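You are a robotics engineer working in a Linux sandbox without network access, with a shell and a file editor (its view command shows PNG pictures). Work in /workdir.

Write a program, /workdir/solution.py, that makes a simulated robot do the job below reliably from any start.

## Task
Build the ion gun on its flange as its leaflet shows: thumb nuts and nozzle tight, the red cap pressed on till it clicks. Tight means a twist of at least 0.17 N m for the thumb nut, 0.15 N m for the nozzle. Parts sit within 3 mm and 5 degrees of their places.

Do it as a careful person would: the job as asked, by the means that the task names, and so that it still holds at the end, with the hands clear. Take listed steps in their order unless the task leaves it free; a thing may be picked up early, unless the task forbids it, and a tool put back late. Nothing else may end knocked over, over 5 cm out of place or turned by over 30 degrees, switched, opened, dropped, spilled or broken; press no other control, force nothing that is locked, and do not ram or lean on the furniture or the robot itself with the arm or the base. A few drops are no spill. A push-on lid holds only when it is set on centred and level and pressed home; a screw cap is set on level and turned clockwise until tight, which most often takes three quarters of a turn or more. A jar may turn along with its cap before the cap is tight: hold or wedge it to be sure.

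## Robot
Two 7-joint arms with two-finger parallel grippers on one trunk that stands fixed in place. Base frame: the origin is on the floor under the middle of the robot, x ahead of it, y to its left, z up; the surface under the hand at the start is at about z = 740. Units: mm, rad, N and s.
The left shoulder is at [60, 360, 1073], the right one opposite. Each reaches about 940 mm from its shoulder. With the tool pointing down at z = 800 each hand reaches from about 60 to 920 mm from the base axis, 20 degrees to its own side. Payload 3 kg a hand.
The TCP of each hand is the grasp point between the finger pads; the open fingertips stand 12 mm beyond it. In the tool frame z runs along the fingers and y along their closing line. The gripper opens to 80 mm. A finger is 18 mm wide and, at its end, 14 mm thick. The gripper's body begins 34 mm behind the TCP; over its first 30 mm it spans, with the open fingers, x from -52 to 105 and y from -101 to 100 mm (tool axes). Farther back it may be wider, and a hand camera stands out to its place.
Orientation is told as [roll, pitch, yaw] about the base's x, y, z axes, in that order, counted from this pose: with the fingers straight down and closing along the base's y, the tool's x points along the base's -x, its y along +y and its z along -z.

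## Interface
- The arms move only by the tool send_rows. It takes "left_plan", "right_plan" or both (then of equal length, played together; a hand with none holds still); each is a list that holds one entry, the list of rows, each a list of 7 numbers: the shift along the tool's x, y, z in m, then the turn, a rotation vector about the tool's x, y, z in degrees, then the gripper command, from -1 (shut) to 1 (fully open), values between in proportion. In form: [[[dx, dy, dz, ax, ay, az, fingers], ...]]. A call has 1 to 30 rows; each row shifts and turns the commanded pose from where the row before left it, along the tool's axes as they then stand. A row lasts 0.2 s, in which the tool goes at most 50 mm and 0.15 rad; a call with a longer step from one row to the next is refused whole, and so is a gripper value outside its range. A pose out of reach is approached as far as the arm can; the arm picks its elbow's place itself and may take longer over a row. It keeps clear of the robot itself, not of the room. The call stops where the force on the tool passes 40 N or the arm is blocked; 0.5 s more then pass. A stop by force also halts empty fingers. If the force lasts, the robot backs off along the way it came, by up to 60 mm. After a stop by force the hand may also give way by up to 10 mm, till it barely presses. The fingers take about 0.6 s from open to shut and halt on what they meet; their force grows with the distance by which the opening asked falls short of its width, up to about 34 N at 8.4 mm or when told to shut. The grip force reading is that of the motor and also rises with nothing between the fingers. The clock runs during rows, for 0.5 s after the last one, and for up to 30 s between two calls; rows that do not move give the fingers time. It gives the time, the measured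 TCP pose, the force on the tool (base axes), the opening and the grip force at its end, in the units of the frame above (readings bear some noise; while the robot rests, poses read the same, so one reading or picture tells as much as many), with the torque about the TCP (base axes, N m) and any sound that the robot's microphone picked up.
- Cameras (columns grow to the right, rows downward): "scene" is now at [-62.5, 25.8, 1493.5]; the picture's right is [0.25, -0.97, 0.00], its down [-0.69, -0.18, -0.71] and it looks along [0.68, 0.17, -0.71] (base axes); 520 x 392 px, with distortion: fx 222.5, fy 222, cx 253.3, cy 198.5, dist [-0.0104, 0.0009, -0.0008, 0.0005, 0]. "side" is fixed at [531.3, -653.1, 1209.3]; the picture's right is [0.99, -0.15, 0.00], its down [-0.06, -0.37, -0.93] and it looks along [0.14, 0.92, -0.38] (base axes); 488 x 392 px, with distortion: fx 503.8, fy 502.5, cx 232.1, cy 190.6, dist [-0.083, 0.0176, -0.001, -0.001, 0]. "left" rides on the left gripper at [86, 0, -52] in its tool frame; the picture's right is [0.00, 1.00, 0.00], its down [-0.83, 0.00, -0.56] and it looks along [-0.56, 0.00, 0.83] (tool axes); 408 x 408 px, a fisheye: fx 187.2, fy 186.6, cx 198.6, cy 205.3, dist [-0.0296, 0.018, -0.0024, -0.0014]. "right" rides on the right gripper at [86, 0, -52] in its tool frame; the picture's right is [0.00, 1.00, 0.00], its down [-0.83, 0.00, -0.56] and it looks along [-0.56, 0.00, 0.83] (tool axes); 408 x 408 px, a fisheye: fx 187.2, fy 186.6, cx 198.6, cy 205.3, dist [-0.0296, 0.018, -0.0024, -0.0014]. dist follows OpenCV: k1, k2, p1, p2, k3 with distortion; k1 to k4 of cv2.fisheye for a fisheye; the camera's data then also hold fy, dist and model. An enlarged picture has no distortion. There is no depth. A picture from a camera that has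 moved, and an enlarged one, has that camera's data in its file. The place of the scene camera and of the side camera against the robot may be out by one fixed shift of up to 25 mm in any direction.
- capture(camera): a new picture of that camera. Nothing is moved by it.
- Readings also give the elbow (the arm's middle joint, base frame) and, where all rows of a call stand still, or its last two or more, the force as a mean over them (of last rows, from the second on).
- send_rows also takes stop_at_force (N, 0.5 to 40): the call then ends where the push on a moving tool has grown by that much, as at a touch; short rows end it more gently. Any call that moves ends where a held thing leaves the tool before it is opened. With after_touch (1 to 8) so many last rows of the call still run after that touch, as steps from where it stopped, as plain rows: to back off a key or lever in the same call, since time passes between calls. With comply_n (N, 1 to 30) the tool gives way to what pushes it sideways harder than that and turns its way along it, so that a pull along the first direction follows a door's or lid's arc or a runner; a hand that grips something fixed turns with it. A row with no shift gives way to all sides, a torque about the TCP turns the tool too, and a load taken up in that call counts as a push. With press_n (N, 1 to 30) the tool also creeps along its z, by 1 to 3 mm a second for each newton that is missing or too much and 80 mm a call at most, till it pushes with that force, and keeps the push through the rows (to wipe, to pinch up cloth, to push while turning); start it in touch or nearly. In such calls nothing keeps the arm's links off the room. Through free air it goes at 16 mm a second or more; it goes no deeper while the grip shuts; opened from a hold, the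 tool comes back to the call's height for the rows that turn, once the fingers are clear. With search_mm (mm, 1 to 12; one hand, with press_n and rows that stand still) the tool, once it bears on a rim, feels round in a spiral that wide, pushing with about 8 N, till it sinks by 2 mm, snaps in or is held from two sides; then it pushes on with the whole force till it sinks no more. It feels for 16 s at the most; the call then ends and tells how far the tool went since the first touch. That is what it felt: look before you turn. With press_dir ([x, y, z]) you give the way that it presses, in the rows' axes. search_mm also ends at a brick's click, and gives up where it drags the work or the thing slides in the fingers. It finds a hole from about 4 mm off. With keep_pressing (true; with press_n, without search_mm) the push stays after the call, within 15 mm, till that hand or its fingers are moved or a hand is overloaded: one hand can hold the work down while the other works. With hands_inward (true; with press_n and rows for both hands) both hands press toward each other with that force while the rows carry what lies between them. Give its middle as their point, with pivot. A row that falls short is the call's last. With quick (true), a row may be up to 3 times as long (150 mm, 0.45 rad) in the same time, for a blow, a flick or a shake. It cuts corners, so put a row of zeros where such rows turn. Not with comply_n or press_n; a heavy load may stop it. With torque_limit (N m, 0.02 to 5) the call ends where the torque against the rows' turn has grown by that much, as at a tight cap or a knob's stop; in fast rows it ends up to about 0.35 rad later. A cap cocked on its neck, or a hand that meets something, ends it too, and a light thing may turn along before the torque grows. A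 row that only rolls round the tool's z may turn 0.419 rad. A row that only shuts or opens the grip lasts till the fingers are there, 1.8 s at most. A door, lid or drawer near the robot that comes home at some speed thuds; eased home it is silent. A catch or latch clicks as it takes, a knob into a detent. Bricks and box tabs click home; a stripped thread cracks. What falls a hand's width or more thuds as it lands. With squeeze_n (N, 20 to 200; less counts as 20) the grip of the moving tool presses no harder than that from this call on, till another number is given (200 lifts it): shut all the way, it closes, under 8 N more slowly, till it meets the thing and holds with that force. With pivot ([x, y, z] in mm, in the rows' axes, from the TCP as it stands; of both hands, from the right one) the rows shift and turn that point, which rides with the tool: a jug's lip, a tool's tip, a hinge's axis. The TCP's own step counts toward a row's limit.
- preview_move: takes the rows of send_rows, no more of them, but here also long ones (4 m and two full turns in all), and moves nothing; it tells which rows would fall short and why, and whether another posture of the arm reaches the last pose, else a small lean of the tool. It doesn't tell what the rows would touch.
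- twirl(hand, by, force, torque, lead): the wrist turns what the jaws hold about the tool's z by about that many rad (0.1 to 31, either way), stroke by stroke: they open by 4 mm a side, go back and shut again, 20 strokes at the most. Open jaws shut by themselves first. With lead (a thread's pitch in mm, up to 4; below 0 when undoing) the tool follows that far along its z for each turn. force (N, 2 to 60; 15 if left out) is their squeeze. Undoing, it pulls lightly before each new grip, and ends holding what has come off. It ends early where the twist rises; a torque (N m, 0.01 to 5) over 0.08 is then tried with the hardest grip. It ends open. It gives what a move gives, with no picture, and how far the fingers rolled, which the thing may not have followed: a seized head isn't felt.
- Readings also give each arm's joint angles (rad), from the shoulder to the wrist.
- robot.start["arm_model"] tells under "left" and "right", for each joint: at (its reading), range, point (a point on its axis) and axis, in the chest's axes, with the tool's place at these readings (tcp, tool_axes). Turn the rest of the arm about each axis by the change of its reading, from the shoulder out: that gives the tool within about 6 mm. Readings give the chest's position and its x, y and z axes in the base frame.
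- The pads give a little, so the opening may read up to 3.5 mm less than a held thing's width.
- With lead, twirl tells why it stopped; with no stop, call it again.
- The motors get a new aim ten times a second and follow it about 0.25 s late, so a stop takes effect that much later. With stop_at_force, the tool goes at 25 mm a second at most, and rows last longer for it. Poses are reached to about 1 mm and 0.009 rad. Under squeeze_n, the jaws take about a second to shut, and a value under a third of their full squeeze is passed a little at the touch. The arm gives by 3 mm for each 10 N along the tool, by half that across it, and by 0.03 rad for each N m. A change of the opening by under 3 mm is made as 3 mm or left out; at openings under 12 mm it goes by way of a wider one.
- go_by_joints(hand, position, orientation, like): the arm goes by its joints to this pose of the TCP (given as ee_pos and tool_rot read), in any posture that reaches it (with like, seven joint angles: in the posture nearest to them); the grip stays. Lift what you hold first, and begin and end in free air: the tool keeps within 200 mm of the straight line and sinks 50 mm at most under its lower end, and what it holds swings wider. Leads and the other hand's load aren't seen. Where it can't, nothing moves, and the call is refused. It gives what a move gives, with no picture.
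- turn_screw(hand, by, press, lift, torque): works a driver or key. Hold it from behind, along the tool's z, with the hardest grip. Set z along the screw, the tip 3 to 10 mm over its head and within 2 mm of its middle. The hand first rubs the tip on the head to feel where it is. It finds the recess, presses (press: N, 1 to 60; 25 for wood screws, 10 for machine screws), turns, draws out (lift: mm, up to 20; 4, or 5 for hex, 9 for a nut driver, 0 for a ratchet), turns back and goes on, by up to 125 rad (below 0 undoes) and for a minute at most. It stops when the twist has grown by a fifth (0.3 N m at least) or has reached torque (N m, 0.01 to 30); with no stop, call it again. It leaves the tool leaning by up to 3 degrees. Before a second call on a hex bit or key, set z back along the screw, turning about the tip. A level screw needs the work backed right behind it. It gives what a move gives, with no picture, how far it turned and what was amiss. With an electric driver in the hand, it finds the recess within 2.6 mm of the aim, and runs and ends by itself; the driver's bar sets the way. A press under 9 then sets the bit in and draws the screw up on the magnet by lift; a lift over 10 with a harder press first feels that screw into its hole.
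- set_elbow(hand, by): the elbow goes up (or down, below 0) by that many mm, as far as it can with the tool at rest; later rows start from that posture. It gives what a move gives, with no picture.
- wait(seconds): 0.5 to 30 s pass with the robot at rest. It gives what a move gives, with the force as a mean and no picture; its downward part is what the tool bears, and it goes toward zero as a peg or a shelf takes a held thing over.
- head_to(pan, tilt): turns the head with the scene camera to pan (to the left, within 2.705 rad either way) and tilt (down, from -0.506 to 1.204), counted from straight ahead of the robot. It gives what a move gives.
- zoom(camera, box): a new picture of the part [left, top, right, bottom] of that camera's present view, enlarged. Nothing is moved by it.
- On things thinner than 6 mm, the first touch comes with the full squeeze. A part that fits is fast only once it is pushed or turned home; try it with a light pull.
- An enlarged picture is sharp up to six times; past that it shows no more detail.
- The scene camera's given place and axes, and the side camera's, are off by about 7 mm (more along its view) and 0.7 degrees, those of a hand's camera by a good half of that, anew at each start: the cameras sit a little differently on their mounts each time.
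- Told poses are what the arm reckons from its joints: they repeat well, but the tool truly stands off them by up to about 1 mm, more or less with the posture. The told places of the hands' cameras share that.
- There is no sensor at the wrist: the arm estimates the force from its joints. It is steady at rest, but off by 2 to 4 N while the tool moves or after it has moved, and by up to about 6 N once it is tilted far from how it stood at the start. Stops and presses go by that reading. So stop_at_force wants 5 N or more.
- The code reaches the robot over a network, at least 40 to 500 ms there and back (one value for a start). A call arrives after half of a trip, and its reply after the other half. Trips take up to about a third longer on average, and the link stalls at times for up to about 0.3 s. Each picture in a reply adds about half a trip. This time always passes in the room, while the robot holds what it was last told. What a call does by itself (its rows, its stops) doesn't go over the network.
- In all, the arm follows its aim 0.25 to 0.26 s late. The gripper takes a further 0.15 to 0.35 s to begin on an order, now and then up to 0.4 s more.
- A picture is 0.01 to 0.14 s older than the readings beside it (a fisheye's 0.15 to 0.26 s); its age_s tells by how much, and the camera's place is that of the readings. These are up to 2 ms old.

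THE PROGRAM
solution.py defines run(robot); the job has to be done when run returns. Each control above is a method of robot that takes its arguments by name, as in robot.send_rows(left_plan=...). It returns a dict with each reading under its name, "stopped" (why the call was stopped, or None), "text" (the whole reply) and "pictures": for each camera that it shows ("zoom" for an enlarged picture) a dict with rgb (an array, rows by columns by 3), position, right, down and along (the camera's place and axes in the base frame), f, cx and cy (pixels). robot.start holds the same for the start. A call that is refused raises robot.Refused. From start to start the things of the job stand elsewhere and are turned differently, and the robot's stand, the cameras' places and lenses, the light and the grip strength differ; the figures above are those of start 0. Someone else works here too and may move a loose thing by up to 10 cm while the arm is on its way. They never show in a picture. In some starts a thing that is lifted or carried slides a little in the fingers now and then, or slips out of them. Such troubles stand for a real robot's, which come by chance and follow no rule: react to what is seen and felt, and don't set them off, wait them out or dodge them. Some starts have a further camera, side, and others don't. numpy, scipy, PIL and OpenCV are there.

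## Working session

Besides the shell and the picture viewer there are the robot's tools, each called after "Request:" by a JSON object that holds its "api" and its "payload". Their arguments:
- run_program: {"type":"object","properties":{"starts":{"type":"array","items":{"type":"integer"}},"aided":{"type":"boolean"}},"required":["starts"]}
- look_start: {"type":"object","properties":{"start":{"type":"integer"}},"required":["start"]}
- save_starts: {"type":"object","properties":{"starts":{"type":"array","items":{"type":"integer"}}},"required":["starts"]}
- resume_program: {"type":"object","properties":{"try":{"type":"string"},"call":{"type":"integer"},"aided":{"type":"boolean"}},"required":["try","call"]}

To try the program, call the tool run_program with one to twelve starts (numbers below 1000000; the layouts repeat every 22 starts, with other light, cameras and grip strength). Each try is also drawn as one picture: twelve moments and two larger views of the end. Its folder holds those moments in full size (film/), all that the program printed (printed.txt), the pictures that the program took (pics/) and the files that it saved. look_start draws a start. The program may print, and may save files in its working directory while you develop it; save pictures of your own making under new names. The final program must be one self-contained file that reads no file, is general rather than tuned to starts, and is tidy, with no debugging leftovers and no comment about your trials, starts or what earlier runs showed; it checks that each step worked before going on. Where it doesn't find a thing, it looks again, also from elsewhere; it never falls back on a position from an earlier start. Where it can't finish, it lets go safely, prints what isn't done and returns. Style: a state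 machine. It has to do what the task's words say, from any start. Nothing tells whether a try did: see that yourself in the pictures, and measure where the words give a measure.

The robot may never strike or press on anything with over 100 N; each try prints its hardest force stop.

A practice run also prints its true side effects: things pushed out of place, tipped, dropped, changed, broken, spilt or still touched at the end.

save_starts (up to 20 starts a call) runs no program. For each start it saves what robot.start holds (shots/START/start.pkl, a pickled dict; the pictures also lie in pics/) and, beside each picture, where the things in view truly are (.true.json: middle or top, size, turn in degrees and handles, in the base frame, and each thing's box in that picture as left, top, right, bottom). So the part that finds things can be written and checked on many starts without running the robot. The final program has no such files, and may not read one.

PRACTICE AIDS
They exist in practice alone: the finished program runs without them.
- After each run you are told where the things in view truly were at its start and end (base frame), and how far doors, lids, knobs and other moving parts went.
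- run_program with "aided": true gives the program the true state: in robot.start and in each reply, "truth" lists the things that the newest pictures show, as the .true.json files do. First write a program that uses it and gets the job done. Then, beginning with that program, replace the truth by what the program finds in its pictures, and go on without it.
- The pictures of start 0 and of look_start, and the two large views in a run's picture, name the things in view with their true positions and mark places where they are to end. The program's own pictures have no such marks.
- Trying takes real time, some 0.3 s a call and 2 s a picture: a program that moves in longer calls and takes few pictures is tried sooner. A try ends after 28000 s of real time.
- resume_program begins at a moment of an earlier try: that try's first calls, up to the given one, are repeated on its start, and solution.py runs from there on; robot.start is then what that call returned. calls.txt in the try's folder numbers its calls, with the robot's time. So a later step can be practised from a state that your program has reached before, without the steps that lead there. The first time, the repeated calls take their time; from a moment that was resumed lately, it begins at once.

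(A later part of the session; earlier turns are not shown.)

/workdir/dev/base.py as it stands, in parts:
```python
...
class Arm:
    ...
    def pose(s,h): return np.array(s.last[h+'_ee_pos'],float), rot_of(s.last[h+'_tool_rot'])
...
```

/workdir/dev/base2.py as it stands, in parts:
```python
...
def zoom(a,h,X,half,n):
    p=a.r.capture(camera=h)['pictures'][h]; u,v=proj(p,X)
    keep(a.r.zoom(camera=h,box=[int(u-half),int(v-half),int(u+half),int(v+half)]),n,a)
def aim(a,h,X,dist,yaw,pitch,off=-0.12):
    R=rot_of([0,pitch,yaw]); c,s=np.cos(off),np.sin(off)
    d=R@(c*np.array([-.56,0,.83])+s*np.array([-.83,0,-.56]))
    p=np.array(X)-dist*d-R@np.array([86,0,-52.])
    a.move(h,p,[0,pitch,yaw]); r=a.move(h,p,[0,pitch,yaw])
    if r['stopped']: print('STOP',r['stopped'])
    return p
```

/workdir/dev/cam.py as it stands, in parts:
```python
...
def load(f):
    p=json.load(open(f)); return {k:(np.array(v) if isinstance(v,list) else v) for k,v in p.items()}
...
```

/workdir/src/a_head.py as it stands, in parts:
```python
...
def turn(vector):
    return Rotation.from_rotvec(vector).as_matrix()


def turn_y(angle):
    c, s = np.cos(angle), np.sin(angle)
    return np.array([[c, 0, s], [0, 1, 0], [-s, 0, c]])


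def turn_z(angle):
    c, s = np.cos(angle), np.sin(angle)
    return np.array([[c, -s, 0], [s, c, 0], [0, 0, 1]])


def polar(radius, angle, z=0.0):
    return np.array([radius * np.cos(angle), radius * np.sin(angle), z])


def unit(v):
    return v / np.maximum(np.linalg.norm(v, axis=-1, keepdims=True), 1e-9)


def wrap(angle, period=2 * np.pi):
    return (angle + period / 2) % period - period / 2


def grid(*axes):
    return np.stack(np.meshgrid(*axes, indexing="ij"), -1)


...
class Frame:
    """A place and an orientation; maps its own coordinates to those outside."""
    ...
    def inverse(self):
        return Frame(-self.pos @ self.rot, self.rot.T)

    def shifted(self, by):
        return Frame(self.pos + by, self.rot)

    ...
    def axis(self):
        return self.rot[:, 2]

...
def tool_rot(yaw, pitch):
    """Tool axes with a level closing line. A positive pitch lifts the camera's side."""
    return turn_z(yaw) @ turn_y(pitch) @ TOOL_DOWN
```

```bash
cd /workdir; cat > src/b_shapes.py <<'EOF'
# --------------------------------------------------------------------------- the parts

def tube(radius, z0, z1, at=(0.0, 0.0), top=None):
    """A cylinder, or a cone if `top` gives another radius at z1."""
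    return radius, radius if top is None else top, z0, z1, at[0], at[1]


def circle(radius, z, at=(0.0, 0.0)):
    return radius, z, at[0], at[1]


class Shape:
    """A union of upright tubes with circles marked on it; z runs up the finished gun."""

    def __init__(self, tubes, marks=(), spacing=0.8, shown=True):
        self.tubes = np.array(tubes, float)
        self.spacing, self.shown = spacing, shown
        self.height = self.tubes[:, 3].max()
        self.middle = np.array([0, 0, self.height / 2])
        rims = sorted({(r, z, x, y) for r0, r1, z0, z1, x, y in tubes for r, z in ((r0, z0), (r1, z1))})
        self.hulls = [np.vstack([self._ring(r0, z0, x, y, 2.0)[0], self._ring(r1, z1, x, y, 2.0)[0]])
                      for r0, r1, z0, z1, x, y in tubes]
        self.corners = np.vstack(self.hulls)
        self.size = np.linalg.norm(self.corners - self.middle, axis=1).max()
        self.radius = np.hypot(*self.corners[:, :2].T).max()
        rings = [self._ring(*rim, spacing) for rim in rims] if shown else []
        rings = [(p[~self._buried(p)], t[~self._buried(p)]) for p, t in rings]
        rings += [self._ring(*mark, spacing) for mark in marks]
        self.points = np.vstack([p for p, _ in rings])
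        self.tangents = np.vstack([t for _, t in rings])
        self.skin = self._skin()

    @staticmethod
    def _ring(radius, z, x, y, spacing):
        count = max(12, round(2 * np.pi * radius / spacing))
        angle = 2 * np.pi * np.arange(count) / count
        c, s, zero = np.cos(angle), np.sin(angle), np.zeros(count)
        return (np.stack([x + radius * c, y + radius * s, zero + z], 1),
                np.stack([-s, c, zero], 1) * 2 * np.pi * radius / count)

    def _buried(self, points):
        r0, r1, z0, z1, x, y = self.tubes.T[..., None]
        inside = np.hypot(points[:, 0] - x, points[:, 1] - y) < np.minimum(r0, r1) - 0.2
        return (inside & (points[:, 2] > z0 - 0.01) & (points[:, 2] < z1 + 0.01)).any(0)

    def _skin(self):
        """Points all over the surface, for clearance checks."""
        rings = []
        for r0, r1, z0, z1, x, y in self.tubes:
            for u in np.linspace(0, 1, int((z1 - z0) / 4) + 2):
                rings.append(self._ring(r0 + u * (r1 - r0), z0 + u * (z1 - z0), x, y, 2.5)[0])
            for r, z in ((r0, z0), (r1, z1)):
                rings += [self._ring(inner, z, x, y, 6.0)[0] for inner in np.arange(r - 6, 1, -6)]
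        return np.vstack(rings)

    def hides(self, points, eye, grow=-0.15):
        """Which of the points the shape covers for the eye (all in its own frame)."""
        r0, r1, z0, z1, x, y = self.tubes.T[..., None]
        ray = eye - points
        dz = np.where(np.abs(ray[:, 2]) < 1e-6, 1e-6, ray[:, 2])
        ends = (z0 - grow - points[:, 2]) / dz, (z1 + grow - points[:, 2]) / dz
        near, far = np.maximum(np.minimum(*ends), 0), np.minimum(np.maximum(*ends), 1)
        slope = (r1 - r0) / (z1 - z0)
        px, py, r, dr = points[:, 0] - x, points[:, 1] - y, r0 + grow + slope * (points[:, 2] - z0), slope * dz
        a = ray[:, 0] ** 2 + ray[:, 1] ** 2 - dr ** 2
        b = px * ray[:, 0] + py * ray[:, 1] - r * dr
        c = px ** 2 + py ** 2 - r ** 2
        closest = np.clip(-b / np.maximum(a, 1e-9), near, far)
        depth = np.minimum.reduce([(a * s + 2 * b) * s + c for s in (near, far, closest)])
        return ((near < far) & (depth < 0)).any(0)

    def outline(self, eye):
        """The edges seen from the eye: points, and tangents as long as each one's share."""
        points, tangents = [self.points], [self.tangents]
        for r0, r1, z0, z1, x, y in self.tubes if self.shown else ():
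            away = np.hypot(eye[0] - x, eye[1] - y)
            radius_at_eye = r0 + (r1 - r0) * (eye[2] - z0) / (z1 - z0)
            if abs(radius_at_eye) < away:
                count = max(1, round((z1 - z0) / self.spacing))
                for side in (-1, 1):
                    angle = np.arctan2(eye[1] - y, eye[0] - x) + side * np.arccos(radius_at_eye / away)
                    foot, top = polar(r0, angle, z0) + (x, y, 0), polar(r1, angle, z1) + (x, y, 0)
                    points.append(foot + (np.arange(count)[:, None] + 0.5) / count * (top - foot))
                    tangents.append(np.tile((top - foot) / count, (count, 1)))
        points, tangents = np.vstack(points), np.vstack(tangents)
        seen = ~self.hides(points, eye)
        return points[seen], tangents[seen]


@dataclass(eq=False)
class Kind:
    name: str
    colour: str
    shape: Shape
    count: int = 1
    grip: tuple = ()            # radius, bottom and top of the band that the fingers take
    either_way: bool = False    # may go in upside down
    plate: bool = False


ROD_CIRCLE, ROD_RADIUS, ROD_TOP = 37.3, 2.85, 70.0
ROD_ANGLES = (0.0, 120 * DEG, -120 * DEG)
RODS = [polar(ROD_CIRCLE, angle)[:2] for angle in ROD_ANGLES]
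PIN_TOP, POST, POST_TOP = 16.2, (-42.2, 0.0), 12.4
FLANGE_HEIGHT, MAT_HEIGHT = 18.0, 12.0


def spacer(name, colour, height):
    shape = Shape([tube(6.65, 0, height)], [circle(3.3, 0), circle(3.3, height)])
    return Kind(name, colour, shape, 3, (6.65, 0, height), either_way=True)


def plate(name, colour, thickness, boss, bore, height):
    tubes = [tube(28, 0, thickness), tube(boss, thickness, height)] + [tube(9.5, 0, thickness, at) for at in RODS]
    marks = [circle(bore, height)] + [circle(3.3, thickness, at) for at in RODS]
    return Kind(name, colour, Shape(tubes, marks, 1.2), 1, (boss, thickness, height), plate=True)


MAGNET = Kind("ring magnet", "black", Shape([tube(14.5, 0, 10)], [circle(3.3, 0), circle(3.3, 10)]),
              1, (14.5, 0, 10), either_way=True)
CATHODE = Kind("cathode", "grey", Shape([tube(8.75, 0, 10)], [circle(3.3, 0), circle(8.75, 7.3)]), 1, (8.75, 0, 10))
LONG = spacer("long spacer", "grey", 24)
MEDIUM = spacer("medium spacer", "pink", 16)
SHORT = spacer("short spacer", "brown", 13)
ANODE = plate("anode plate", "copper", 3, 16.5, 10.8, 14)
EXTRACTOR = plate("extractor plate", "black", 3, 13, 6.2, 12)
FRONT = plate("front plate", "grey", 2, 9.8, 6.8, 12)
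NUT = Kind("thumb nut", "brass", Shape([tube(6.65, 0, 10), tube(12.25, 10, 20)], [circle(3.2, 0), circle(3.2, 20)]),
           3, (12.25, 10, 20))
INSERT = Kind("aperture insert", "brass", Shape([tube(6.25, 0, 5), tube(8.2, 5, 15)], [circle(1.1, 15)]),
              1, (8.2, 5, 15))
NOZZLE = Kind("nozzle", "grey", Shape([tube(13, 0, 30), tube(13, 30, 35, top=5.5)],
                                      [circle(10.3, 0), circle(13, 17.5), circle(3.7, 35)]), 1, (13, 0, 30))
CAP = Kind("red cap", "red", Shape([tube(6.65, 0, 14.5)], [circle(3.3, 0), circle(6.65, 9.5)]), 1, (6.65, 0, 14.5))
PEG = Kind("peg", "grey", Shape([tube(2.35, 0, 5)]), 16)
HOLDER = Kind("holder", "grey", Shape([tube(10.5, 0, 6)], [circle(6.7, 6)]))
KINDS = (ANODE, EXTRACTOR, FRONT, NOZZLE, MAGNET, NUT, HOLDER, CATHODE, INSERT, LONG, MEDIUM, SHORT, CAP, PEG)

FLANGE = Shape([tube(56, -FLANGE_HEIGHT, 0), tube(ROD_RADIUS, 0, PIN_TOP), tube(6.4, 0, 5, POST),
                tube(ROD_RADIUS, 5, POST_TOP, POST)] + [tube(ROD_RADIUS, 0, ROD_TOP, at) for at in RODS],
               [circle(4, 0, polar(45.8, a * DEG)) for a in (30, -30, 60, -60, 150, -150)], shown=False)
CRADLE = Shape([tube(66, -FLANGE_HEIGHT, -8)])     # the blocks that keep the flange in place


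@dataclass(eq=False)
class Thing:
    kind: Kind
    frame: Frame
    score: float = 0.0      # how much of the pictures it explains
    match: float = 0.0      # the share of its edges that the pictures show

    @property
    def middle(self):
        return self.frame(self.kind.shape.middle)

    @property
    def skin(self):
        return self.frame(self.kind.shape.skin)


EOF
cat > src/c_vision.py <<'EOF'
# --------------------------------------------------------------------------- pictures

CAMERA = Frame(np.array([86.0, 0, -52]), np.array([[0, -0.827, -0.562], [1, 0, 0], [0, -0.562, 0.827]]))

# Colours as (log red/green, log blue/green), after a white balance on the green table.
TABLE_TINT, MAT_TINT = np.array([-0.165, -0.21]), np.array([-0.30, 0.32])
TINTS = {
    "grey": [(0.03, -0.09), (0.0, -0.02), (0.05, -0.16)],
    "black": [(0.02, -0.05)],
    "pink": [(0.38, 0.02), (0.32, 0.14), (0.2, -0.02)],
    "brown": [(0.32, -0.42), (0.3, -0.25), (0.24, -0.1)],
    "copper": [(0.55, -0.65), (0.42, -0.45), (0.8, -0.85)],
    "brass": [(0.26, -0.95), (0.2, -0.7), (0.24, -1.25), (0.1, -0.5)],
    "red": [(1.5, -0.1), (1.15, -0.1), (0.85, -0.1)],
}


def sample(image, uv):
    uv = np.asarray(uv, np.float32)
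    flat = uv.reshape(-1, 2)
    padded = np.zeros((-(-len(flat) // 1024) * 1024, 2), np.float32)
    padded[:len(flat)] = flat
    values = cv2.remap(image, padded.reshape(-1, 1024, 2), None, cv2.INTER_LINEAR)
    return values.reshape(len(padded), -1)[:len(flat)].reshape(uv.shape[:-1] + image.shape[2:])


def tint_of(rgb):
    logs = np.log(np.maximum(rgb, 0) + 4)
    return logs[..., ::2] - logs[..., 1:2]


class View:
    """A picture without distortion, with its camera."""

    def __init__(self, rgb, frame, f, centre, known=None):
        self.rgb, self.frame, self.f, self.centre = rgb, frame, f, np.asarray(centre, float)
        self.known = np.ones(rgb.shape[:2], np.float32) if known is None else known
        self._edges = {}

    def project(self, points):
        local = self.frame.local(points)
        return self.centre + self.f * local[..., :2] / np.maximum(local[..., 2:], 1e-3)

    def scale(self, point):
        return self.f / self.frame.local(point)[2]

    def shows(self, points):
        return sample(self.known, self.project(points)) > 0.5

    def silhouette(self, hulls, offset=(0, 0), size=None):
        mask = np.zeros(self.rgb.shape[:2] if size is None else (size, size), np.float32)
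        for hull in hulls:
            if self.frame.local(hull)[:, 2].min() > 1:
                corners = np.clip((self.project(hull) - offset) * 8, -2e5, 2e5).astype(np.int32)
                cv2.fillConvexPoly(mask, cv2.convexHull(corners), 1.0, shift=3)
        return mask

    def patch(self, point, radius, scale):
        """The part round a point, as a camera aimed at it would see it with `scale` pixels a mm."""
        along = unit(point - self.frame.pos)
        down = unit(np.cross(along, self.frame.rot[:, 0]))
        frame = Frame(self.frame.pos, np.stack([np.cross(down, along), down, along], 1))
        half, f = int(np.ceil(radius * scale)), scale * np.linalg.norm(point - self.frame.pos)
        source = np.array([[self.f, 0, self.centre[0]], [0, self.f, self.centre[1]], [0, 0, 1]])
        warp = source @ self.frame.rot.T @ frame.rot @ np.linalg.inv([[f, 0, half], [0, f, half], [0, 0, 1]])
        shrink = self.scale(point) / scale
        rgb = cv2.GaussianBlur(self.rgb, (0, 0), 0.4 * shrink) if shrink > 1.3 else self.rgb
        size = (2 * half + 1,) * 2
        rgb = cv2.warpPerspective(rgb, warp, size, flags=cv2.INTER_CUBIC | cv2.WARP_INVERSE_MAP,
                                  borderMode=cv2.BORDER_REPLICATE)
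        known = cv2.warpPerspective(self.known, warp, size, flags=cv2.INTER_LINEAR | cv2.WARP_INVERSE_MAP)
        return View(rgb, frame, f, (half, half), known)

    def edges(self, blur):
        """Per pixel: (cos, sin) of twice the edge's direction, each up to 1, and the edge's squared contrast."""
        if blur not in self._edges:
            image = cv2.GaussianBlur(np.sqrt(np.maximum(self.rgb, 0) + 8), (0, 0), blur)
            image = 2 * image - image.mean(2, keepdims=True)
            gx, gy = (cv2.Sobel(image, cv2.CV_32F, *d, scale=blur / 8) for d in ((1, 0), (0, 1)))
            xx, xy, yy = (gx * gx).sum(2), (gx * gy).sum(2), (gy * gy).sum(2)
            power = xx + yy
            floor = max(0.03, 6 * np.median(power))
            self._edges[blur] = np.dstack([(xx - yy) / (power + floor), 2 * xy / (power + floor), power])
        return self._edges[blur]

    def ground(self):
        """How far each pixel's tint is from the table's and from the mat's."""
        tint = tint_of(cv2.GaussianBlur(self.rgb, (0, 0), 0.7))
        return np.linalg.norm(tint - TABLE_TINT, axis=2), np.linalg.norm(tint - MAT_TINT, axis=2)

    def evidence(self, colour):
        """1 where a pixel has a part's colour, -1 where it is table or mat, in between for other things."""
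        rgb = cv2.GaussianBlur(self.rgb, (0, 0), 0.7)
        tint = tint_of(rgb)
        span = MAT_TINT - TABLE_TINT
        share = np.clip((tint - TABLE_TINT) @ span / (span @ span), 0, 1)
        off_ground = np.linalg.norm(tint - TABLE_TINT - share[..., None] * span, axis=2) / (1 + 0.7 * share)
        solid = np.clip((off_ground - 0.06) / 0.07, 0, 1)
        off = np.min([np.linalg.norm(tint - t, axis=2) / (0.11 + 0.12 * np.hypot(*t)) for t in TINTS[colour]], 0)
        own = np.clip(1.8 - off, 0, 1)
        if colour in ("grey", "black"):
            dark = np.clip((85 - rgb.mean(2)) / 20, 0, 1)
            own *= dark if colour == "black" else 1 - 0.7 * dark
        return ((solid * (0.6 + 1.4 * own) - 1) * self.known).astype(np.float32)


def strokes(shape, frame, view, covers=()):
    """The shape's edges in a view: own points, pixels, unit normals and lengths in pixels."""
    points, tangents = shape.outline(frame.local(view.frame.pos))
    for cover, where in covers:
        seen = ~cover.hides(where.local(frame(points)), where.local(view.frame.pos))
        points, tangents = points[seen], tangents[seen]
    uv = view.project(frame(points))
    along = view.project(frame(points + tangents)) - uv
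    return points, uv, unit(along[:, ::-1] * (1, -1)), np.linalg.norm(along, axis=1)


def doubled(normals):
    return np.stack([normals[:, 0] ** 2 - normals[:, 1] ** 2, 2 * normals[:, 0] * normals[:, 1]], 1)


EDGE_PRICE, AREA_WORTH = 0.3, 0.15


def search(shape, colour, views, frames, shifts, scale, covers=()):
    """Tries each frame at each of its shifts. Returns (score, frame) for each one's best shift, best first."""
    centre = np.mean([frame(shape.middle) for frame in frames], 0)
    half = int(np.ceil(1.15 * shape.size * scale)) + 2
    spread = max(np.linalg.norm(frame(shape.middle) - centre) for frame in frames)
    spread += np.linalg.norm(shifts, axis=1).max() + 2
    totals = np.zeros((len(frames), len(shifts)))
    for view in views:
        patch = view.patch(centre, half / scale + spread, scale)
        area = patch.evidence(colour) * AREA_WORTH / scale ** 2 if colour else np.zeros_like(patch.known)
        known = cv2.GaussianBlur(patch.known, (0, 0), 1.0)
        image = np.dstack([patch.edges(1.0)[..., :2] * known[..., None], known, area])
        for total, frame in zip(totals, frames):
            middle = frame(shape.middle)
            corner = patch.project(middle) - half
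            _, uv, normals, lengths = strokes(shape, frame, patch, covers)
            template = np.zeros((2 * half + 1, 2 * half + 1, 4), np.float32)
            u, v = np.clip(np.round(uv - corner).astype(int), 0, 2 * half).T
            worth = np.column_stack([doubled(normals), np.full(len(uv), -EDGE_PRICE), np.zeros(len(uv))])
            np.add.at(template, (v, u), worth * lengths[:, None] / scale)
            if colour:
                template[..., 3] = patch.silhouette([frame(h) for h in shape.hulls], corner, 2 * half + 1)
            total += sample(cv2.matchTemplate(image, template, cv2.TM_CCORR), patch.project(middle + shifts) - half)
    found = [(total.max() / len(views), frame.shifted(shifts[total.argmax()])) for total, frame in zip(totals, frames)]
    return sorted(found, key=lambda item: -item[0])


def refine(shape, views, place, leeway, reaches, covers=()):
    """Pulls the shape's edges onto those of the pictures.

    place(values, view) gives the shape's frame; each value is expected within its `leeway`
    of zero. Each round looks for edges as many mm away as its entry in `reaches` says.
    """
    leeway = np.asarray(leeway, float)
    values = np.zeros(len(leeway))
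    for reach in reaches:
        normal_matrix, pull = np.diag(leeway ** -2), -values * leeway ** -2
        for view in views:
            frame = place(values, view)
            points, uv, normals, lengths = strokes(shape, frame, view, covers)
            if not len(points):
                continue
            scale = view.scale(frame(shape.middle))
            span = max(reach * scale, 1.5)
            steps = np.arange(-np.ceil(2 * span) - 1, np.ceil(2 * span) + 2) / 2
            edges = sample(view.edges(1.0), uv[:, None] + steps[:, None] * normals[:, None])
            facing = np.maximum((edges[..., :2] * doubled(normals)[:, None]).sum(2), 0)
            contrast = np.sqrt(edges[..., 2])
            peak = (contrast[:, 1:-1] >= contrast[:, :-2]) & (contrast[:, 1:-1] > contrast[:, 2:])
            merit = peak * (facing ** 2 * contrast ** 0.5 * np.exp(-(steps / span) ** 2))[:, 1:-1]
            row, best = np.arange(len(uv)), merit.argmax(1) + 1
            before, at, after = (contrast[row, best + k] for k in (-1, 0, 1))
            miss = (steps[best] + 0.25 * (after - before) / np.maximum(2 * at - before - after, 1e-6)) / scale
            weight = (merit.max(1) > 0) * facing[row, best] ** 2 * lengths / scale * sample(view.known, uv)
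            weight /= (0.3 + 0.6 / scale) ** 2 * (1 + (miss / (0.5 * span / scale)) ** 2)
            slopes = np.stack([((view.project(place(values + 1e-3 * step, view)(points)) - uv) * normals).sum(1)
                               for step in np.diag(leeway)], 1) / (1e-3 * leeway * scale)
            normal_matrix += slopes.T @ (slopes * weight[:, None])
            pull += slopes.T @ (weight * np.where(weight > 0, miss, 0))
        values = values + np.linalg.solve(normal_matrix, pull)
    return values


def judge(shape, colour, views, frame, covers=()):
    """How much of the pictures the shape explains there, and the share of its edges that they show."""
    score = shown = length = 0.0
    for view in views:
        _, uv, normals, lengths = strokes(shape, frame, view, covers)
        if not len(uv):
            continue
        scale = view.scale(frame(shape.middle))
        lengths = lengths / scale * sample(view.known, uv)
        edges = sample(view.edges(1.0), uv)
        strength = (edges[:, :2] * doubled(normals)).sum(1)
        score += lengths @ (strength - EDGE_PRICE)
        shown, length = shown + lengths @ strength, length + lengths.sum()
        if colour:
            inside = view.silhouette([frame(hull) for hull in shape.hulls])
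            score += AREA_WORTH * (inside * view.evidence(colour)).sum() / scale ** 2
    return score / len(views), shown / max(length, 1e-6)


def nudged(frame, about, shift, spin):
    """The frame turned by `spin` about its own point `about`, then shifted."""
    rot = turn(spin) @ frame.rot
    return Frame(frame(about) + shift - rot @ about, rot)


EOF
cat > dev/build.sh <<'EOF'
#!/bin/bash
# build.sh [extra files]: core into dev/core.py, core + extras into solution.py
cd /workdir; cat src/*.py > dev/core.py; cat dev/core.py "$@" > solution.py; python3 -m py_compile solution.py
EOF
chmod +x dev/build.sh; cat src/*.py > dev/core.py; cd dev; python3 -c "
import core,time
for k in core.KINDS: print(k.name,len(k.shape.points),len(k.shape.skin),round(k.shape.size,1))
"
```

```text
anode plate 780 696 47.3
extractor plate 737 640 47.2
front plate 724 608 47.2
nozzle 459 403 21.8
ring magnet 280 192 15.3
thumb nut 294 216 15.8
holder 217 102 10.9
cathode 233 112 10.1
aperture insert 189 156 11.1
long spacer 156 136 13.7
medium spacer 156 102 10.4
short spacer 156 85 9.3
red cap 182 85 9.8
peg 36 36 3.4
```

```bash
cd /workdir; cat > src/d_hand.py <<'EOF'
# --------------------------------------------------------------------------- the hands

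class Trouble(Exception):
    """A step did not work; the state machine decides what to do about it."""


@dataclass(frozen=True, eq=False)
class Pose:
    """A place for the TCP. The yaw is not wrapped, as it tells which way round the wrist gets there."""
    pos: np.ndarray
    yaw: float = 0.0
    pitch: float = 0.0

    @property
    def frame(self):
        return Frame(self.pos, tool_rot(self.yaw, self.pitch))

    def shifted(self, by):
        return Pose(self.pos + by, self.yaw, self.pitch)

    def at_height(self, z):
        return self.shifted((z - self.pos[2]) * UP)

    def toward(self, other, share):
        return Pose(self.pos + share * (other.pos - self.pos), self.yaw + share * (other.yaw - self.yaw),
                    self.pitch + share * (other.pitch - self.pitch))


def gripper_boxes(gap):
    """The gripper as boxes in the tool frame: rows of low and high corners. The first two are the fingertips."""
    h = gap / 2
    finger = [[-9, h, -6, 9, h + 14, 12], [-10, h, -14, 10, h + 20, -6], [-10.5, h, -34, 10.5, h + 26, -14]]
    boxes = [box for x0, y0, z0, x1, y1, z1 in finger for box in ([x0, y0, z0, x1, y1, z1], [x0, -y1, z0, x1, -y0, z1])]
    boxes += [[-19, -102, -48, 19, 102, -34], [-23, -104, -70, 23, 104, -48], [-32, -104, -105, 32, 104, -70],
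              [-52, -16, -80, -29, 16, -43], [70, -15, -70, 92, 15, -38], [86, -15, -76, 105, 15, -48],
              [20, -7, -105, 75, 7, -62], [-48, -48, -250, 48, 48, -100], [-48, -100, -150, 48, 100, -105]]
    return np.array(boxes, float)


def box_corners(boxes):
    return np.stack([boxes[:, [3 * i, 1 + 3 * j, 2 + 3 * k]] for i, j, k in product((0, 1), repeat=3)], 1)


class Hand:
    STEP, TURN = 45.0, 0.14     # a row's greatest shift and turn
    REACH = 713.0               # from the shoulder to the wrist's middle
    WIDE = 80.0

    def __init__(self, robot, side):
        self.robot, self.side = robot, side
        self.outward = 1 if side == "left" else -1
        self.shoulder = np.array(robot.start["chest position"]) + (60, 360 * self.outward, 0)
        self.lens = robot.start["pictures"][side]
        self.mount, self.gains = Frame(np.zeros(3)), np.ones(3, np.float32)
        self.reading = robot.start
        self.aim = self.frame       # the commanded pose, which rows start from
        _, pitch, yaw = self.reading[side + "_tool_rot"]
        self.pose, self.gap = Pose(self.aim.pos, yaw, pitch), self.WIDE

    @property
    def frame(self):
        rot = Rotation.from_euler("xyz", self.reading[self.side + "_tool_rot"]).as_matrix() @ TOOL_DOWN
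        return Frame(np.array(self.reading[self.side + "_ee_pos"], float), rot)

    @property
    def width(self):
        return self.reading[self.side + "_width"]

    @property
    def force(self):
        return np.array(self.reading[self.side + "_ft_force"], float)

    def wrist(self, frame):
        """Where the wrist's middle joint is, when it lies as near to the shoulder as it can."""
        behind = frame.pos - 207 * frame.axis
        home = self.shoulder - behind
        return behind + 88 * unit(home - (home @ frame.axis) * frame.axis)

    def reaches(self, pose):
        arm = self.wrist(pose.frame) - self.shoulder
        twist = (pose.yaw - np.arctan2(arm[1], arm[0])) * self.outward
        return 300 < np.linalg.norm(arm) < self.REACH and -3.4 < twist < 1.8

    def yaws(self, yaw):
        """The ways round to this yaw that are worth trying."""
        return [y for y in wrap(yaw) + 2 * np.pi * np.array([-1, 0, 1]) if -4.2 < y * self.outward < 2.6]

    def rows(self, poses, step, turn_step):
        rows, frame, start = [], self.aim, self.pose
        for end in poses:
            swing = np.hypot(end.yaw - start.yaw, end.pitch - start.pitch)
            count = int(max(np.linalg.norm(end.pos - start.pos) / step, swing / turn_step)) + 1
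            for share in np.arange(1, count + 1) / count:
                goal = start.toward(end, share).frame
                change = frame.inverse() @ goal
                spin = Rotation.from_matrix(change.rot).as_rotvec(degrees=True)
                rows.append([*(change.pos / 1000).tolist(), *spin.tolist(), self.gap / 40 - 1])
                frame = goal
            start = end
        return rows

    def still(self, count):
        return [[0.0] * 6 + [self.gap / 40 - 1]] * count

    def send(self, rows, **options):
        self.reading = self.robot.send_rows(**{self.side + "_plan": [rows]}, **options)
        return self.reading["stopped"]

    def resync(self):
        """Takes the measured pose for the commanded one, after the robot has moved the tool by itself."""
        self.aim = self.frame
        level = self.aim.rot @ TOOL_DOWN
        yaw = self.pose.yaw + wrap(np.arctan2(-level[0, 1], level[1, 1]) - self.pose.yaw)
        self.pose = Pose(self.aim.pos, yaw, np.arctan2(-level[2, 0], level[2, 2]))

    def feel(self, *poses, step=STEP, **options):
        """Goes through the poses. Returns why the robot stopped on the way, or None."""
        rows = self.rows(poses, step, self.TURN)
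        rows += self.still(2)
        for first in range(0, len(rows), 30):
            stopped = self.send(rows[first:first + 30], **options)
            if stopped:
                self.pose = min((a.toward(b, share) for a, b in zip((self.pose,) + poses, poses)
                                 for share in np.linspace(0, 1, 20)),
                                key=lambda p: np.linalg.norm(p.frame(np.eye(3) * 99) - self.frame(np.eye(3) * 99)))
                self.resync()
                return stopped
        self.pose, goal = poses[-1], poses[-1].frame
        if np.linalg.norm(self.frame.pos - goal.pos) < 2.5:
            drift = Rotation.from_matrix(self.frame.rot @ goal.rot.T).as_rotvec()
            self.aim = nudged(goal, np.zeros(3), 0.4 * (self.frame.pos - goal.pos), 0.3 * drift)
        else:
            self.aim = goal
        return None

    def move(self, *poses, **options):
        stopped = self.feel(*poses, **options)
        if stopped:
            raise Trouble(f"the {self.side} hand was stopped: {stopped}")

    def can_move(self, *poses):
        rows = self.rows(poses, 400, 0.6)
        return "every row is in reach" in self.robot.preview_move(**{self.side + "_plan": [rows]})

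    def set_gap(self, gap, **options):
        self.gap = float(np.clip(gap, 0, self.WIDE))
        self.send(self.still(1), **options)

    def shoot(self, point, radius):
        """An enlarged picture of what lies within the radius of the point."""
        x, y, z = (self.frame @ CAMERA).local(point)
        off, lens = np.hypot(x, y), self.lens
        centre = (lens["cx"], lens["cy"]) + lens["f"] * np.arctan2(off, z) * np.array([x, y]) / max(off, 1e-6)
        half = max(34, lens["f"] * np.arctan(radius / np.hypot(off, z)))
        box = np.clip(np.r_[centre - half, centre + half], 0, np.tile(lens["rgb"].shape[1::-1], 2))
        reply = self.robot.zoom(camera=self.side, box=[int(round(edge)) for edge in box])
        return reply["pictures"]["zoom"], self.width

    def view(self, shot):
        """The shot with this camera's corrections, and with the gripper marked as unknown."""
        picture, gap = shot
        axes = Rotation.from_matrix(np.stack([picture[name] for name in ("right", "down", "along")], 1)).as_matrix()
        told = Frame(np.array(picture["position"], float), axes)
        view = View(picture["rgb"].astype(np.float32) * self.gains, told @ self.mount, picture["f"],
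                    (picture["cx"], picture["cy"]))
        boxes = gripper_boxes(gap)[:6].tolist() + [[-19, -70, -60, 19, 70, -34]]
        view.known -= view.silhouette((told @ CAMERA.inverse())(box_corners(np.array(boxes))))
        view.known[[0, -1]] = view.known[:, [0, -1]] = 0
        return view

    def look(self, point, radius):
        return self.view(self.shoot(point, radius))

    def balance(self, shots):
        """Sets the white balance and brightness by the green table."""
        pixels = np.vstack([cv2.blur(picture["rgb"], (5, 5))[::4, ::4].reshape(-1, 3) for picture, _ in shots])
        green = pixels[(np.linalg.norm(tint_of(pixels.astype(float)) - TABLE_TINT, axis=1) < 0.15) & (pixels[:, 1] > 70)]
        if len(green) > 500:
            wanted = 154 * np.exp([TABLE_TINT[0], 0, TABLE_TINT[1]]) - 4
            self.gains = (wanted / np.median(green, 0)).astype(np.float32)


EOF
cat > src/e_bench.py <<'EOF'
# --------------------------------------------------------------------------- the bench

def depth_inside(polygon, points):
    """How far inside a convex, counter-clockwise polygon the points are; negative outside."""
    inward = unit(np.roll(polygon, -1, 0) - polygon)[:, ::-1] * (-1, 1)
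    return (np.asarray(points)[..., :2] @ inward.T - (polygon * inward).sum(1)).min(-1)


def mosaic(views, images, points):
    """The mean of the images at each point, over the views that show it."""
    total, count = np.zeros(points.shape[:-1]), np.zeros(points.shape[:-1])
    for view, image in zip(views, images):
        uv = view.project(points)
        known = sample(view.known, uv)
        total, count = total + known * sample(image.astype(np.float32), uv), count + known
    return (total / np.maximum(count, 0.5)).astype(np.float32)


def patch_outline(mask, points):
    """The points round the mask's largest patch."""
    mask = cv2.morphologyEx(mask.astype(np.uint8), cv2.MORPH_OPEN, np.ones((5, 5), np.uint8))
    contours, _ = cv2.findContours(mask, cv2.RETR_EXTERNAL, cv2.CHAIN_APPROX_NONE)
    if not contours:
        raise Trouble("the table and its mat were not seen")
    columns, rows = max(contours, key=cv2.contourArea)[:, 0].T
    return points[rows, columns, :2].astype(np.float32)


def orientations(kind):
    """A coarse set of the ways that a part can lie."""
    if kind in (PEG, HOLDER):
        return [np.eye(3)]
    if kind.plate:
        leans = [np.zeros(3)] + [polar(tilt * DEG, a * DEG) for tilt in (16, 30) for a in range(0, 360, 60)]
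        return [turn(lean) @ turn_z(spin * DEG) for lean in leans for spin in range(0, 120, 10)]
    rots = []
    for tilt in np.arange(0, 91 if kind.either_way else 181, 22.5) * DEG:
        count = max(1, round(16 * np.sin(tilt)))
        rots += [turn_z(2 * np.pi * k / count) @ turn_y(tilt) for k in range(count)]
    return rots


class Bench:
    """What is known of the table, the mat, the flange and the things on them."""
    AREA = (440, 1000), (-640, 800)

    def __init__(self):
        self.flange = Frame(np.array([0, 0, 740 + MAT_HEIGHT + FLANGE_HEIGHT]))
        self.table = self.mat = None
        self.loose, self.built = [], []

    @property
    def mat_z(self):
        return self.flange.pos[2] - FLANGE_HEIGHT

    @property
    def table_z(self):
        return self.mat_z - MAT_HEIGHT

    def floor(self, points, margin=0.0):
        """The height of the table or the mat under the points."""
        return np.where(depth_inside(self.mat, points) > -margin, self.mat_z, self.table_z)

    def plane(self, z, step=2.0):
        return grid(*(np.arange(*span, step) for span in self.AREA), [z])[:, :, 0]

    def map(self, views):
        """Finds the outlines of the table and the mat."""
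        table, mat = zip(*(view.ground() for view in views))
        points = self.plane(self.table_z)
        covered = mosaic(views, [(t < 0.13) | (m < 0.2) for t, m in zip(table, mat)], points) > 0.5
        self.table = cv2.approxPolyDP(cv2.convexHull(patch_outline(covered, points)), 2, True)[:, 0].astype(float)
        points = self.plane(self.mat_z)
        blue = mosaic(views, [m < 0.2 for m in mat], points) > 0.7
        self.mat = cv2.convexHull(cv2.boxPoints(cv2.minAreaRect(patch_outline(blue, points))))[:, 0].astype(float)

    def find_flange(self, views):
        points = self.plane(self.flange.pos[2])
        grey = mosaic(views, [view.evidence("grey") for view in views], points) * (depth_inside(self.mat, points) > 0)
        place = points.reshape(-1, 3)[cv2.GaussianBlur(grey, (0, 0), 16).argmax()]
        frames = [Frame(place, turn_z(yaw * DEG)) for yaw in range(-180, 180, 3)]
        shifts = grid(np.arange(-14, 15), np.arange(-14, 15), (-6, 0, 6)).reshape(-1, 3)
        near = sorted((view for view in views if view.shows(place)), key=lambda view: -view.scale(place))[:3]
        score, found = search(FLANGE, None, near, frames, shifts, 0.7)[0] if near else (0, None)
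        if score < 10:
            raise Trouble("the flange was not seen")
        self.flange = Frame(np.r_[found.pos[:2], place[2]], found.rot)

    def covers(self):
        return [(FLANGE, self.flange)] + [(thing.kind.shape, thing.frame) for thing in self.built]

    def masked(self, view):
        """The view without the gun and without what lies beyond the table's edges."""
        rim = np.vstack([np.linspace(a, b, 40) for a, b in zip(self.table, np.roll(self.table, -1, 0))])
        rim = np.column_stack([rim, np.full(len(rim), self.table_z)])
        rows, columns = np.indices(view.known.shape)
        rays = np.dstack([(columns - view.centre[0]) / view.f, (rows - view.centre[1]) / view.f, np.ones(rows.shape)])
        rays = rays @ view.frame.rot.T
        hits = view.frame.pos + rays * (view.frame.pos[2] - self.table_z) / np.maximum(-rays[..., 2:], 1e-3)
        hulls = [frame(hull) for shape, frame in self.covers() + [(CRADLE, self.flange)] for hull in shape.hulls]
        known = view.known * (1 - view.silhouette(hulls))
        masked = View(view.rgb, view.frame, view.f, view.centre, known)
        masked.on_table = (depth_inside(self.table, hits) > 1).astype(np.float32)
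        return masked

    def seeds(self, kind, views, evidence, points):
        """The places where the views agree that there is enough of this kind's colour."""
        shape = kind.shape
        width = 40 if kind.plate else min(2 * shape.radius, max(shape.height, 1.4 * shape.radius))
        points = points.copy()
        best = np.zeros(points.shape[:2], np.float32)
        heights = np.zeros(points.shape[:2])
        for lift in (shape.height / 2, min(shape.radius, 12.0)):
            points[..., 2] = self.floor(points) + lift
            step = points[1, 0, 0] - points[0, 0, 0]
            mass = cv2.GaussianBlur(mosaic(views, evidence, points), (0, 0), 0.25 * width / step)
            heights, best = np.where(mass > best, points[..., 2], heights), np.maximum(best, mass)
        points[..., 2] = heights
        window = np.ones((int(0.7 * width / step) * 2 + 1,) * 2, np.uint8)
        peaks = (best >= cv2.dilate(best, window)) & (best > 0.3) & (depth_inside(self.table, points) > 0)
        return points[peaks][np.argsort(-best[peaks])]

    def fit(self, kind, seed, views):
        """The pose near the seed in which this kind explains the views best, or None."""
        shape = kind.shape
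        views = [view for view in views if view.shows(seed + np.array([[0, 0, 0], [6, 0, 0], [-6, 0, 0]])).mean() > 0.6]
        views = sorted(views, key=lambda view: -view.scale(seed))[:3]
        if not views:
            return None
        frames = []
        for rot in orientations(kind):
            middle = rot @ shape.middle
            frames.append(Frame(np.r_[seed[:2] - middle[:2], self.table_z - (shape.corners @ rot[2]).min()], rot))
        offsets = np.arange(-1, 1.01, 0.1) * np.clip(0.6 * shape.size, 4, 12)
        edge = depth_inside(self.mat, seed)
        levels = [0.0] if edge < -shape.size - 5 else [MAT_HEIGHT] if edge > shape.size else [0, 4, 8, MAT_HEIGHT]
        coarse = search(shape, kind.colour, views, frames, grid(offsets, offsets, levels).reshape(-1, 3),
                        np.clip(16 / shape.size, 0.7, 1.6))
        scale = min(3.5, max(1.5, min(view.scale(seed) for view in views)))
        patches = [view.patch(seed, shape.size + 16, scale) for view in views]
        things = [self.polish(kind, frame, patches) for _, frame in coarse[:5]]
        return max(things, key=lambda thing: thing.score)

    def polish(self, kind, frame, views):
        """Refines a pose. One that rests flat or on its side is preferred to one that leans."""
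        shape = kind.shape
        spin_leeway = np.array([0.3, 0.3, 0.3])

        def free(values, _=None):
            return nudged(frame, shape.middle, values[:3], values[3:])
        frame = free(refine(shape, views, free, np.r_[3, 3, 3, spin_leeway], (2.5, 1.8, 1.2, 0.8, 0.6)))
        score, match = judge(shape, kind.colour, views, frame)
        skin = frame(shape.corners)
        gap = (skin[:, 2] - self.floor(skin, -1.5)).min()
        score -= 4 * max(0, abs(gap) - 1.5)
        if kind.either_way and frame.axis[2] < 0:
            frame = Frame(frame((0, 0, shape.height)), frame.rot @ turn_y(np.pi))
        return Thing(kind, frame, score, match)

    def detect(self, views, centre=None, radius=None):
        """The loose things that the views show, on the whole table or round a point."""
        views = [self.masked(view) for view in views]
        if centre is None:
            points = self.plane(0.0)
        else:
            offsets = np.arange(-radius, radius + 1, 1.5)
            points = grid(centre[0] + offsets, centre[1] + offsets, [0.0])[:, :, 0]
        evidence = {colour: [np.maximum(view.evidence(colour), 0) * view.on_table for view in views] for colour in TINTS}
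        trials = []
        for kind in KINDS:
            for seed in self.seeds(kind, views, evidence[kind.colour], points):
                if any(thing.kind.plate and thing.match > 0.6 and overlap(thing, seed[None]) for thing in trials):
                    continue
                thing = self.fit(kind, seed, views)
                if thing and thing.score > 0:
                    trials.append(thing)
        things = []
        for thing in sorted(trials, key=lambda thing: -thing.score):
            core = thing.middle + 0.6 * (thing.skin - thing.middle)
            if not any(overlap(other, core) for other in things):
                things.append(thing)
        self.trials = trials
        return things


def overlap(thing, points):
    """Whether any of the points lies inside the thing."""
    local = thing.frame.local(points)
    r0, r1, z0, z1, x, y = thing.kind.shape.tubes.T[..., None]
    inside = np.hypot(local[:, 0] - x, local[:, 1] - y) < np.maximum(r0, r1)
    return bool((inside & (local[:, 2] > z0 - 1) & (local[:, 2] < z1 + 1)).any())


def calibrate(hand, bench, shots):
    """Finds how the camera sits on its mount, and the flange, from pictures of the flange's holes."""
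    hand.mount = Frame(np.zeros(3))
    views = [hand.view(shot) for shot in shots]
    start = bench.flange

    def flange(values):
        return Frame(start.pos + values[:3], turn_z(values[3]) @ start.rot)

    def mount(values):
        return Frame(values[4:7], turn(values[7:]))

    def place(values, view):
        return view.frame @ mount(values).inverse() @ view.frame.inverse() @ flange(values)

    offsets = np.arange(-14, 14.1, 0.7)
    frames = [Frame(start.pos, turn_z(yaw * DEG) @ start.rot) for yaw in (-3, 0, 3)]
    sightings = []
    for view in views:
        _, rough = search(FLANGE, None, [view], frames, grid(offsets, offsets, [0.0]).reshape(-1, 3), 1.0)[0]

        def free(values, _=None):
            return nudged(rough, np.zeros(3), values[:3], values[3:])
        seen = free(refine(FLANGE, [view], free, [5, 5, 5, 0.01, 0.01, 0.05], (2.5, 2, 1.2, 0.8)))
        if judge(FLANGE, None, [view], seen)[1] > 0.5:
            sightings.append((view, view.project(seen(FLANGE.points[::8]))))
    if len(sightings) < 4:
        raise Trouble(f"the {hand.side} camera did not see the flange well")
    leeway = np.array([20, 20, 10, 0.2, 6, 6, 6, 0.02, 0.02, 0.02])

    def misses(values):
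        return np.concatenate([(view.project(place(values, view)(FLANGE.points[::8])) - uv).ravel()
                               for view, uv in sightings] + [values / leeway])
    first = least_squares(misses, np.zeros(10), x_scale=leeway, loss="soft_l1").x
    views = [view for view, _ in sightings]
    values = first + refine(FLANGE, views, lambda v, view: place(first + v, view), leeway, (1.2, 0.8, 0.6))
    if np.median([judge(FLANGE, None, [view], place(values, view))[1] for view in views]) < 0.5:
        raise Trouble(f"the {hand.side} camera's pictures of the flange do not agree")
    hand.mount, hand.flange = mount(values), flange(values)


EOF
cat > dev/hk_survey.py <<'EOF'
import pickle
def vantage(hand,point,dist,yaw,pitch,off=-0.15):
    R=tool_rot(yaw,pitch); d=R@CAMERA.rot@np.array([0,np.sin(off),np.cos(off)])
    return Pose(point-dist*d-R@CAMERA.pos,yaw,pitch)
def run(robot):
    np.set_printoptions(precision=2,suppress=True,linewidth=150)
    L,Rr=Hand(robot,'left'),Hand(robot,'right'); b=Bench(); S={'left':[],'right':[]}; C={'left':[],'right':[]}
    park=lambda h:Pose(np.array([480,480.*h.outward,1050]))
    Rr.move(park(Rr))
    for h,ys in((L,(160,320,480,640)),(Rr,(-480,-320,-160,0))):
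        for y in ys:
            h.move(Pose(np.array([630.,y,1020]),0,0.1))
            S[h.side]+=[h.shoot(np.array([625,y,750.]),125),h.shoot(np.array([790,y,750.]),165)]
        h.balance(S[h.side]); h.move(park(h))
    views=[h.view(s) for h in(L,Rr) for s in S[h.side]]
    b.map(views); b.find_flange(views); print(b.flange.pos,b.flange.heading)
    for h in(L,Rr):
        for yaw,pitch in((45,-20),(0,15),(0,-25),(-60,5),(-90,-20),(-150,5),(-150,20),(-90,20),(0,0)):
            p=vantage(h,b.flange.pos,260,yaw*DEG*h.outward,pitch*DEG)
            if h.reaches(p) and h.can_move(p):
                h.move(p); C[h.side].append(h.shoot(b.flange.pos,75)); print(h.side,yaw,pitch,h.frame.pos-p.pos)
        h.move(park(h))
        calibrate(h,b,C[h.side]); print(h.mount.pos,Rotation.from_matrix(h.mount.rot).as_rotvec(degrees=True),h.flange.pos,h.flange.heading/DEG)
    pickle.dump(dict(S=S,C=C,start=robot.start),open('survey.pkl','wb'))
EOF
dev/build.sh dev/hk_survey.py; cd dev; cat > t_map.py <<'EOF'
from core import *
import pickle,time,sys
np.set_printoptions(precision=2,suppress=True,linewidth=150)
class Rb: pass
for s in (7,10):
    r=Rb(); r.start=pickle.load(open(f'../shots/{s}/start.pkl','rb'))
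    L=pickle.load(open(f'../runs/008_start{s}/log.pkl','rb'))
    views=[]
    for h,sl in((Hand(r,'left'),L[:8]),(Hand(r,'right'),L[8:])):
        sh=[(l['pic'],80) for l in sl]; h.balance(sh); print(h.gains); views+=[h.view(x) for x in sh]
    b=Bench(); t=time.time(); b.map(views); print(b.table,b.mat); b.find_flange(views); print(b.flange.pos,b.flange.heading/DEG,time.time()-t)
r.start=pickle.load(open(f'../shots/0/start.pkl','rb')); h=Hand(r,'left'); b.flange=Frame(np.array([698,228,770.]),turn_z(.04))
calibrate(h,b,[(l['pic'],80) for l in pickle.load(open('../runs/006_start0/log.pkl','rb'))[:7]])
print(h.mount.pos,Rotation.from_matrix(h.mount.rot).as_rotvec(degrees=True),h.flange.pos,h.flange.heading/DEG)
EOF
python3 t_map.py
```

```text
[0.83 0.84 0.84]
[0.86 0.86 0.86]
[[ 496.  704.]
 [ 492.  702.]
 [ 534. -496.]
 [ 596. -496.]
 [ 998. -480.]
 [ 998.  722.]
 [ 886.  720.]] [[ 550.39  416.51]
 [ 565.93 -205.35]
 [ 843.41 -198.41]
 [ 827.86  423.45]]
[687. 105. 770.] 3.0 2.8751235008239746
[1.14 1.11 1.12]
[1.17 1.11 1.1 ]
[[ 456. -608.]
 [ 750. -640.]
 [ 998. -640.]
 [ 996.  538.]
 [ 610.  578.]
 [ 584.  578.]
 [ 516.  -22.]] [[ 530.27 -324.45]
 [ 802.83 -353.14]
 [ 867.17  258.09]
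 [ 594.61  286.78]]
[697. -30. 770.] -6.0 2.585056781768799
[-2.26 -3.2   1.41] [-0.39  0.59 -0.08] [693.13 232.85 770.18] 0.43151517357402963
```

```bash
cd /workdir; python3 - <<'EOF'
s=open('dev/hk_survey.py').read()
s=s.replace("for yaw,pitch in((45,-20),(0,15),(0,-25),(-60,5),(-90,-20),(-150,5),(-150,20),(-90,20),(0,0)):","for yaw,pitch,dist,off in((45,-10,300,-.3),(0,10,215,-.1),(0,-25,330,-.4),(-60,0,230,.15),(-90,-20,260,-.6),(-150,5,215,-.4),(-150,20,320,0),(0,0,230,.15)):")
s=s.replace("vantage(h,b.flange.pos,260,yaw*DEG*h.outward,pitch*DEG)","vantage(h,b.flange.pos,dist,yaw*DEG*h.outward,pitch*DEG,off); p=p.at_height(max(p.pos[2],885))")
s=s.replace("print(h.side,yaw,pitch,h.frame.pos-p.pos)","print(h.side[0],yaw,end=' ')")
open('dev/hk_survey.py','w').write(s)
EOF
dev/build.sh dev/hk_survey.py
```

```text
(no output)
```

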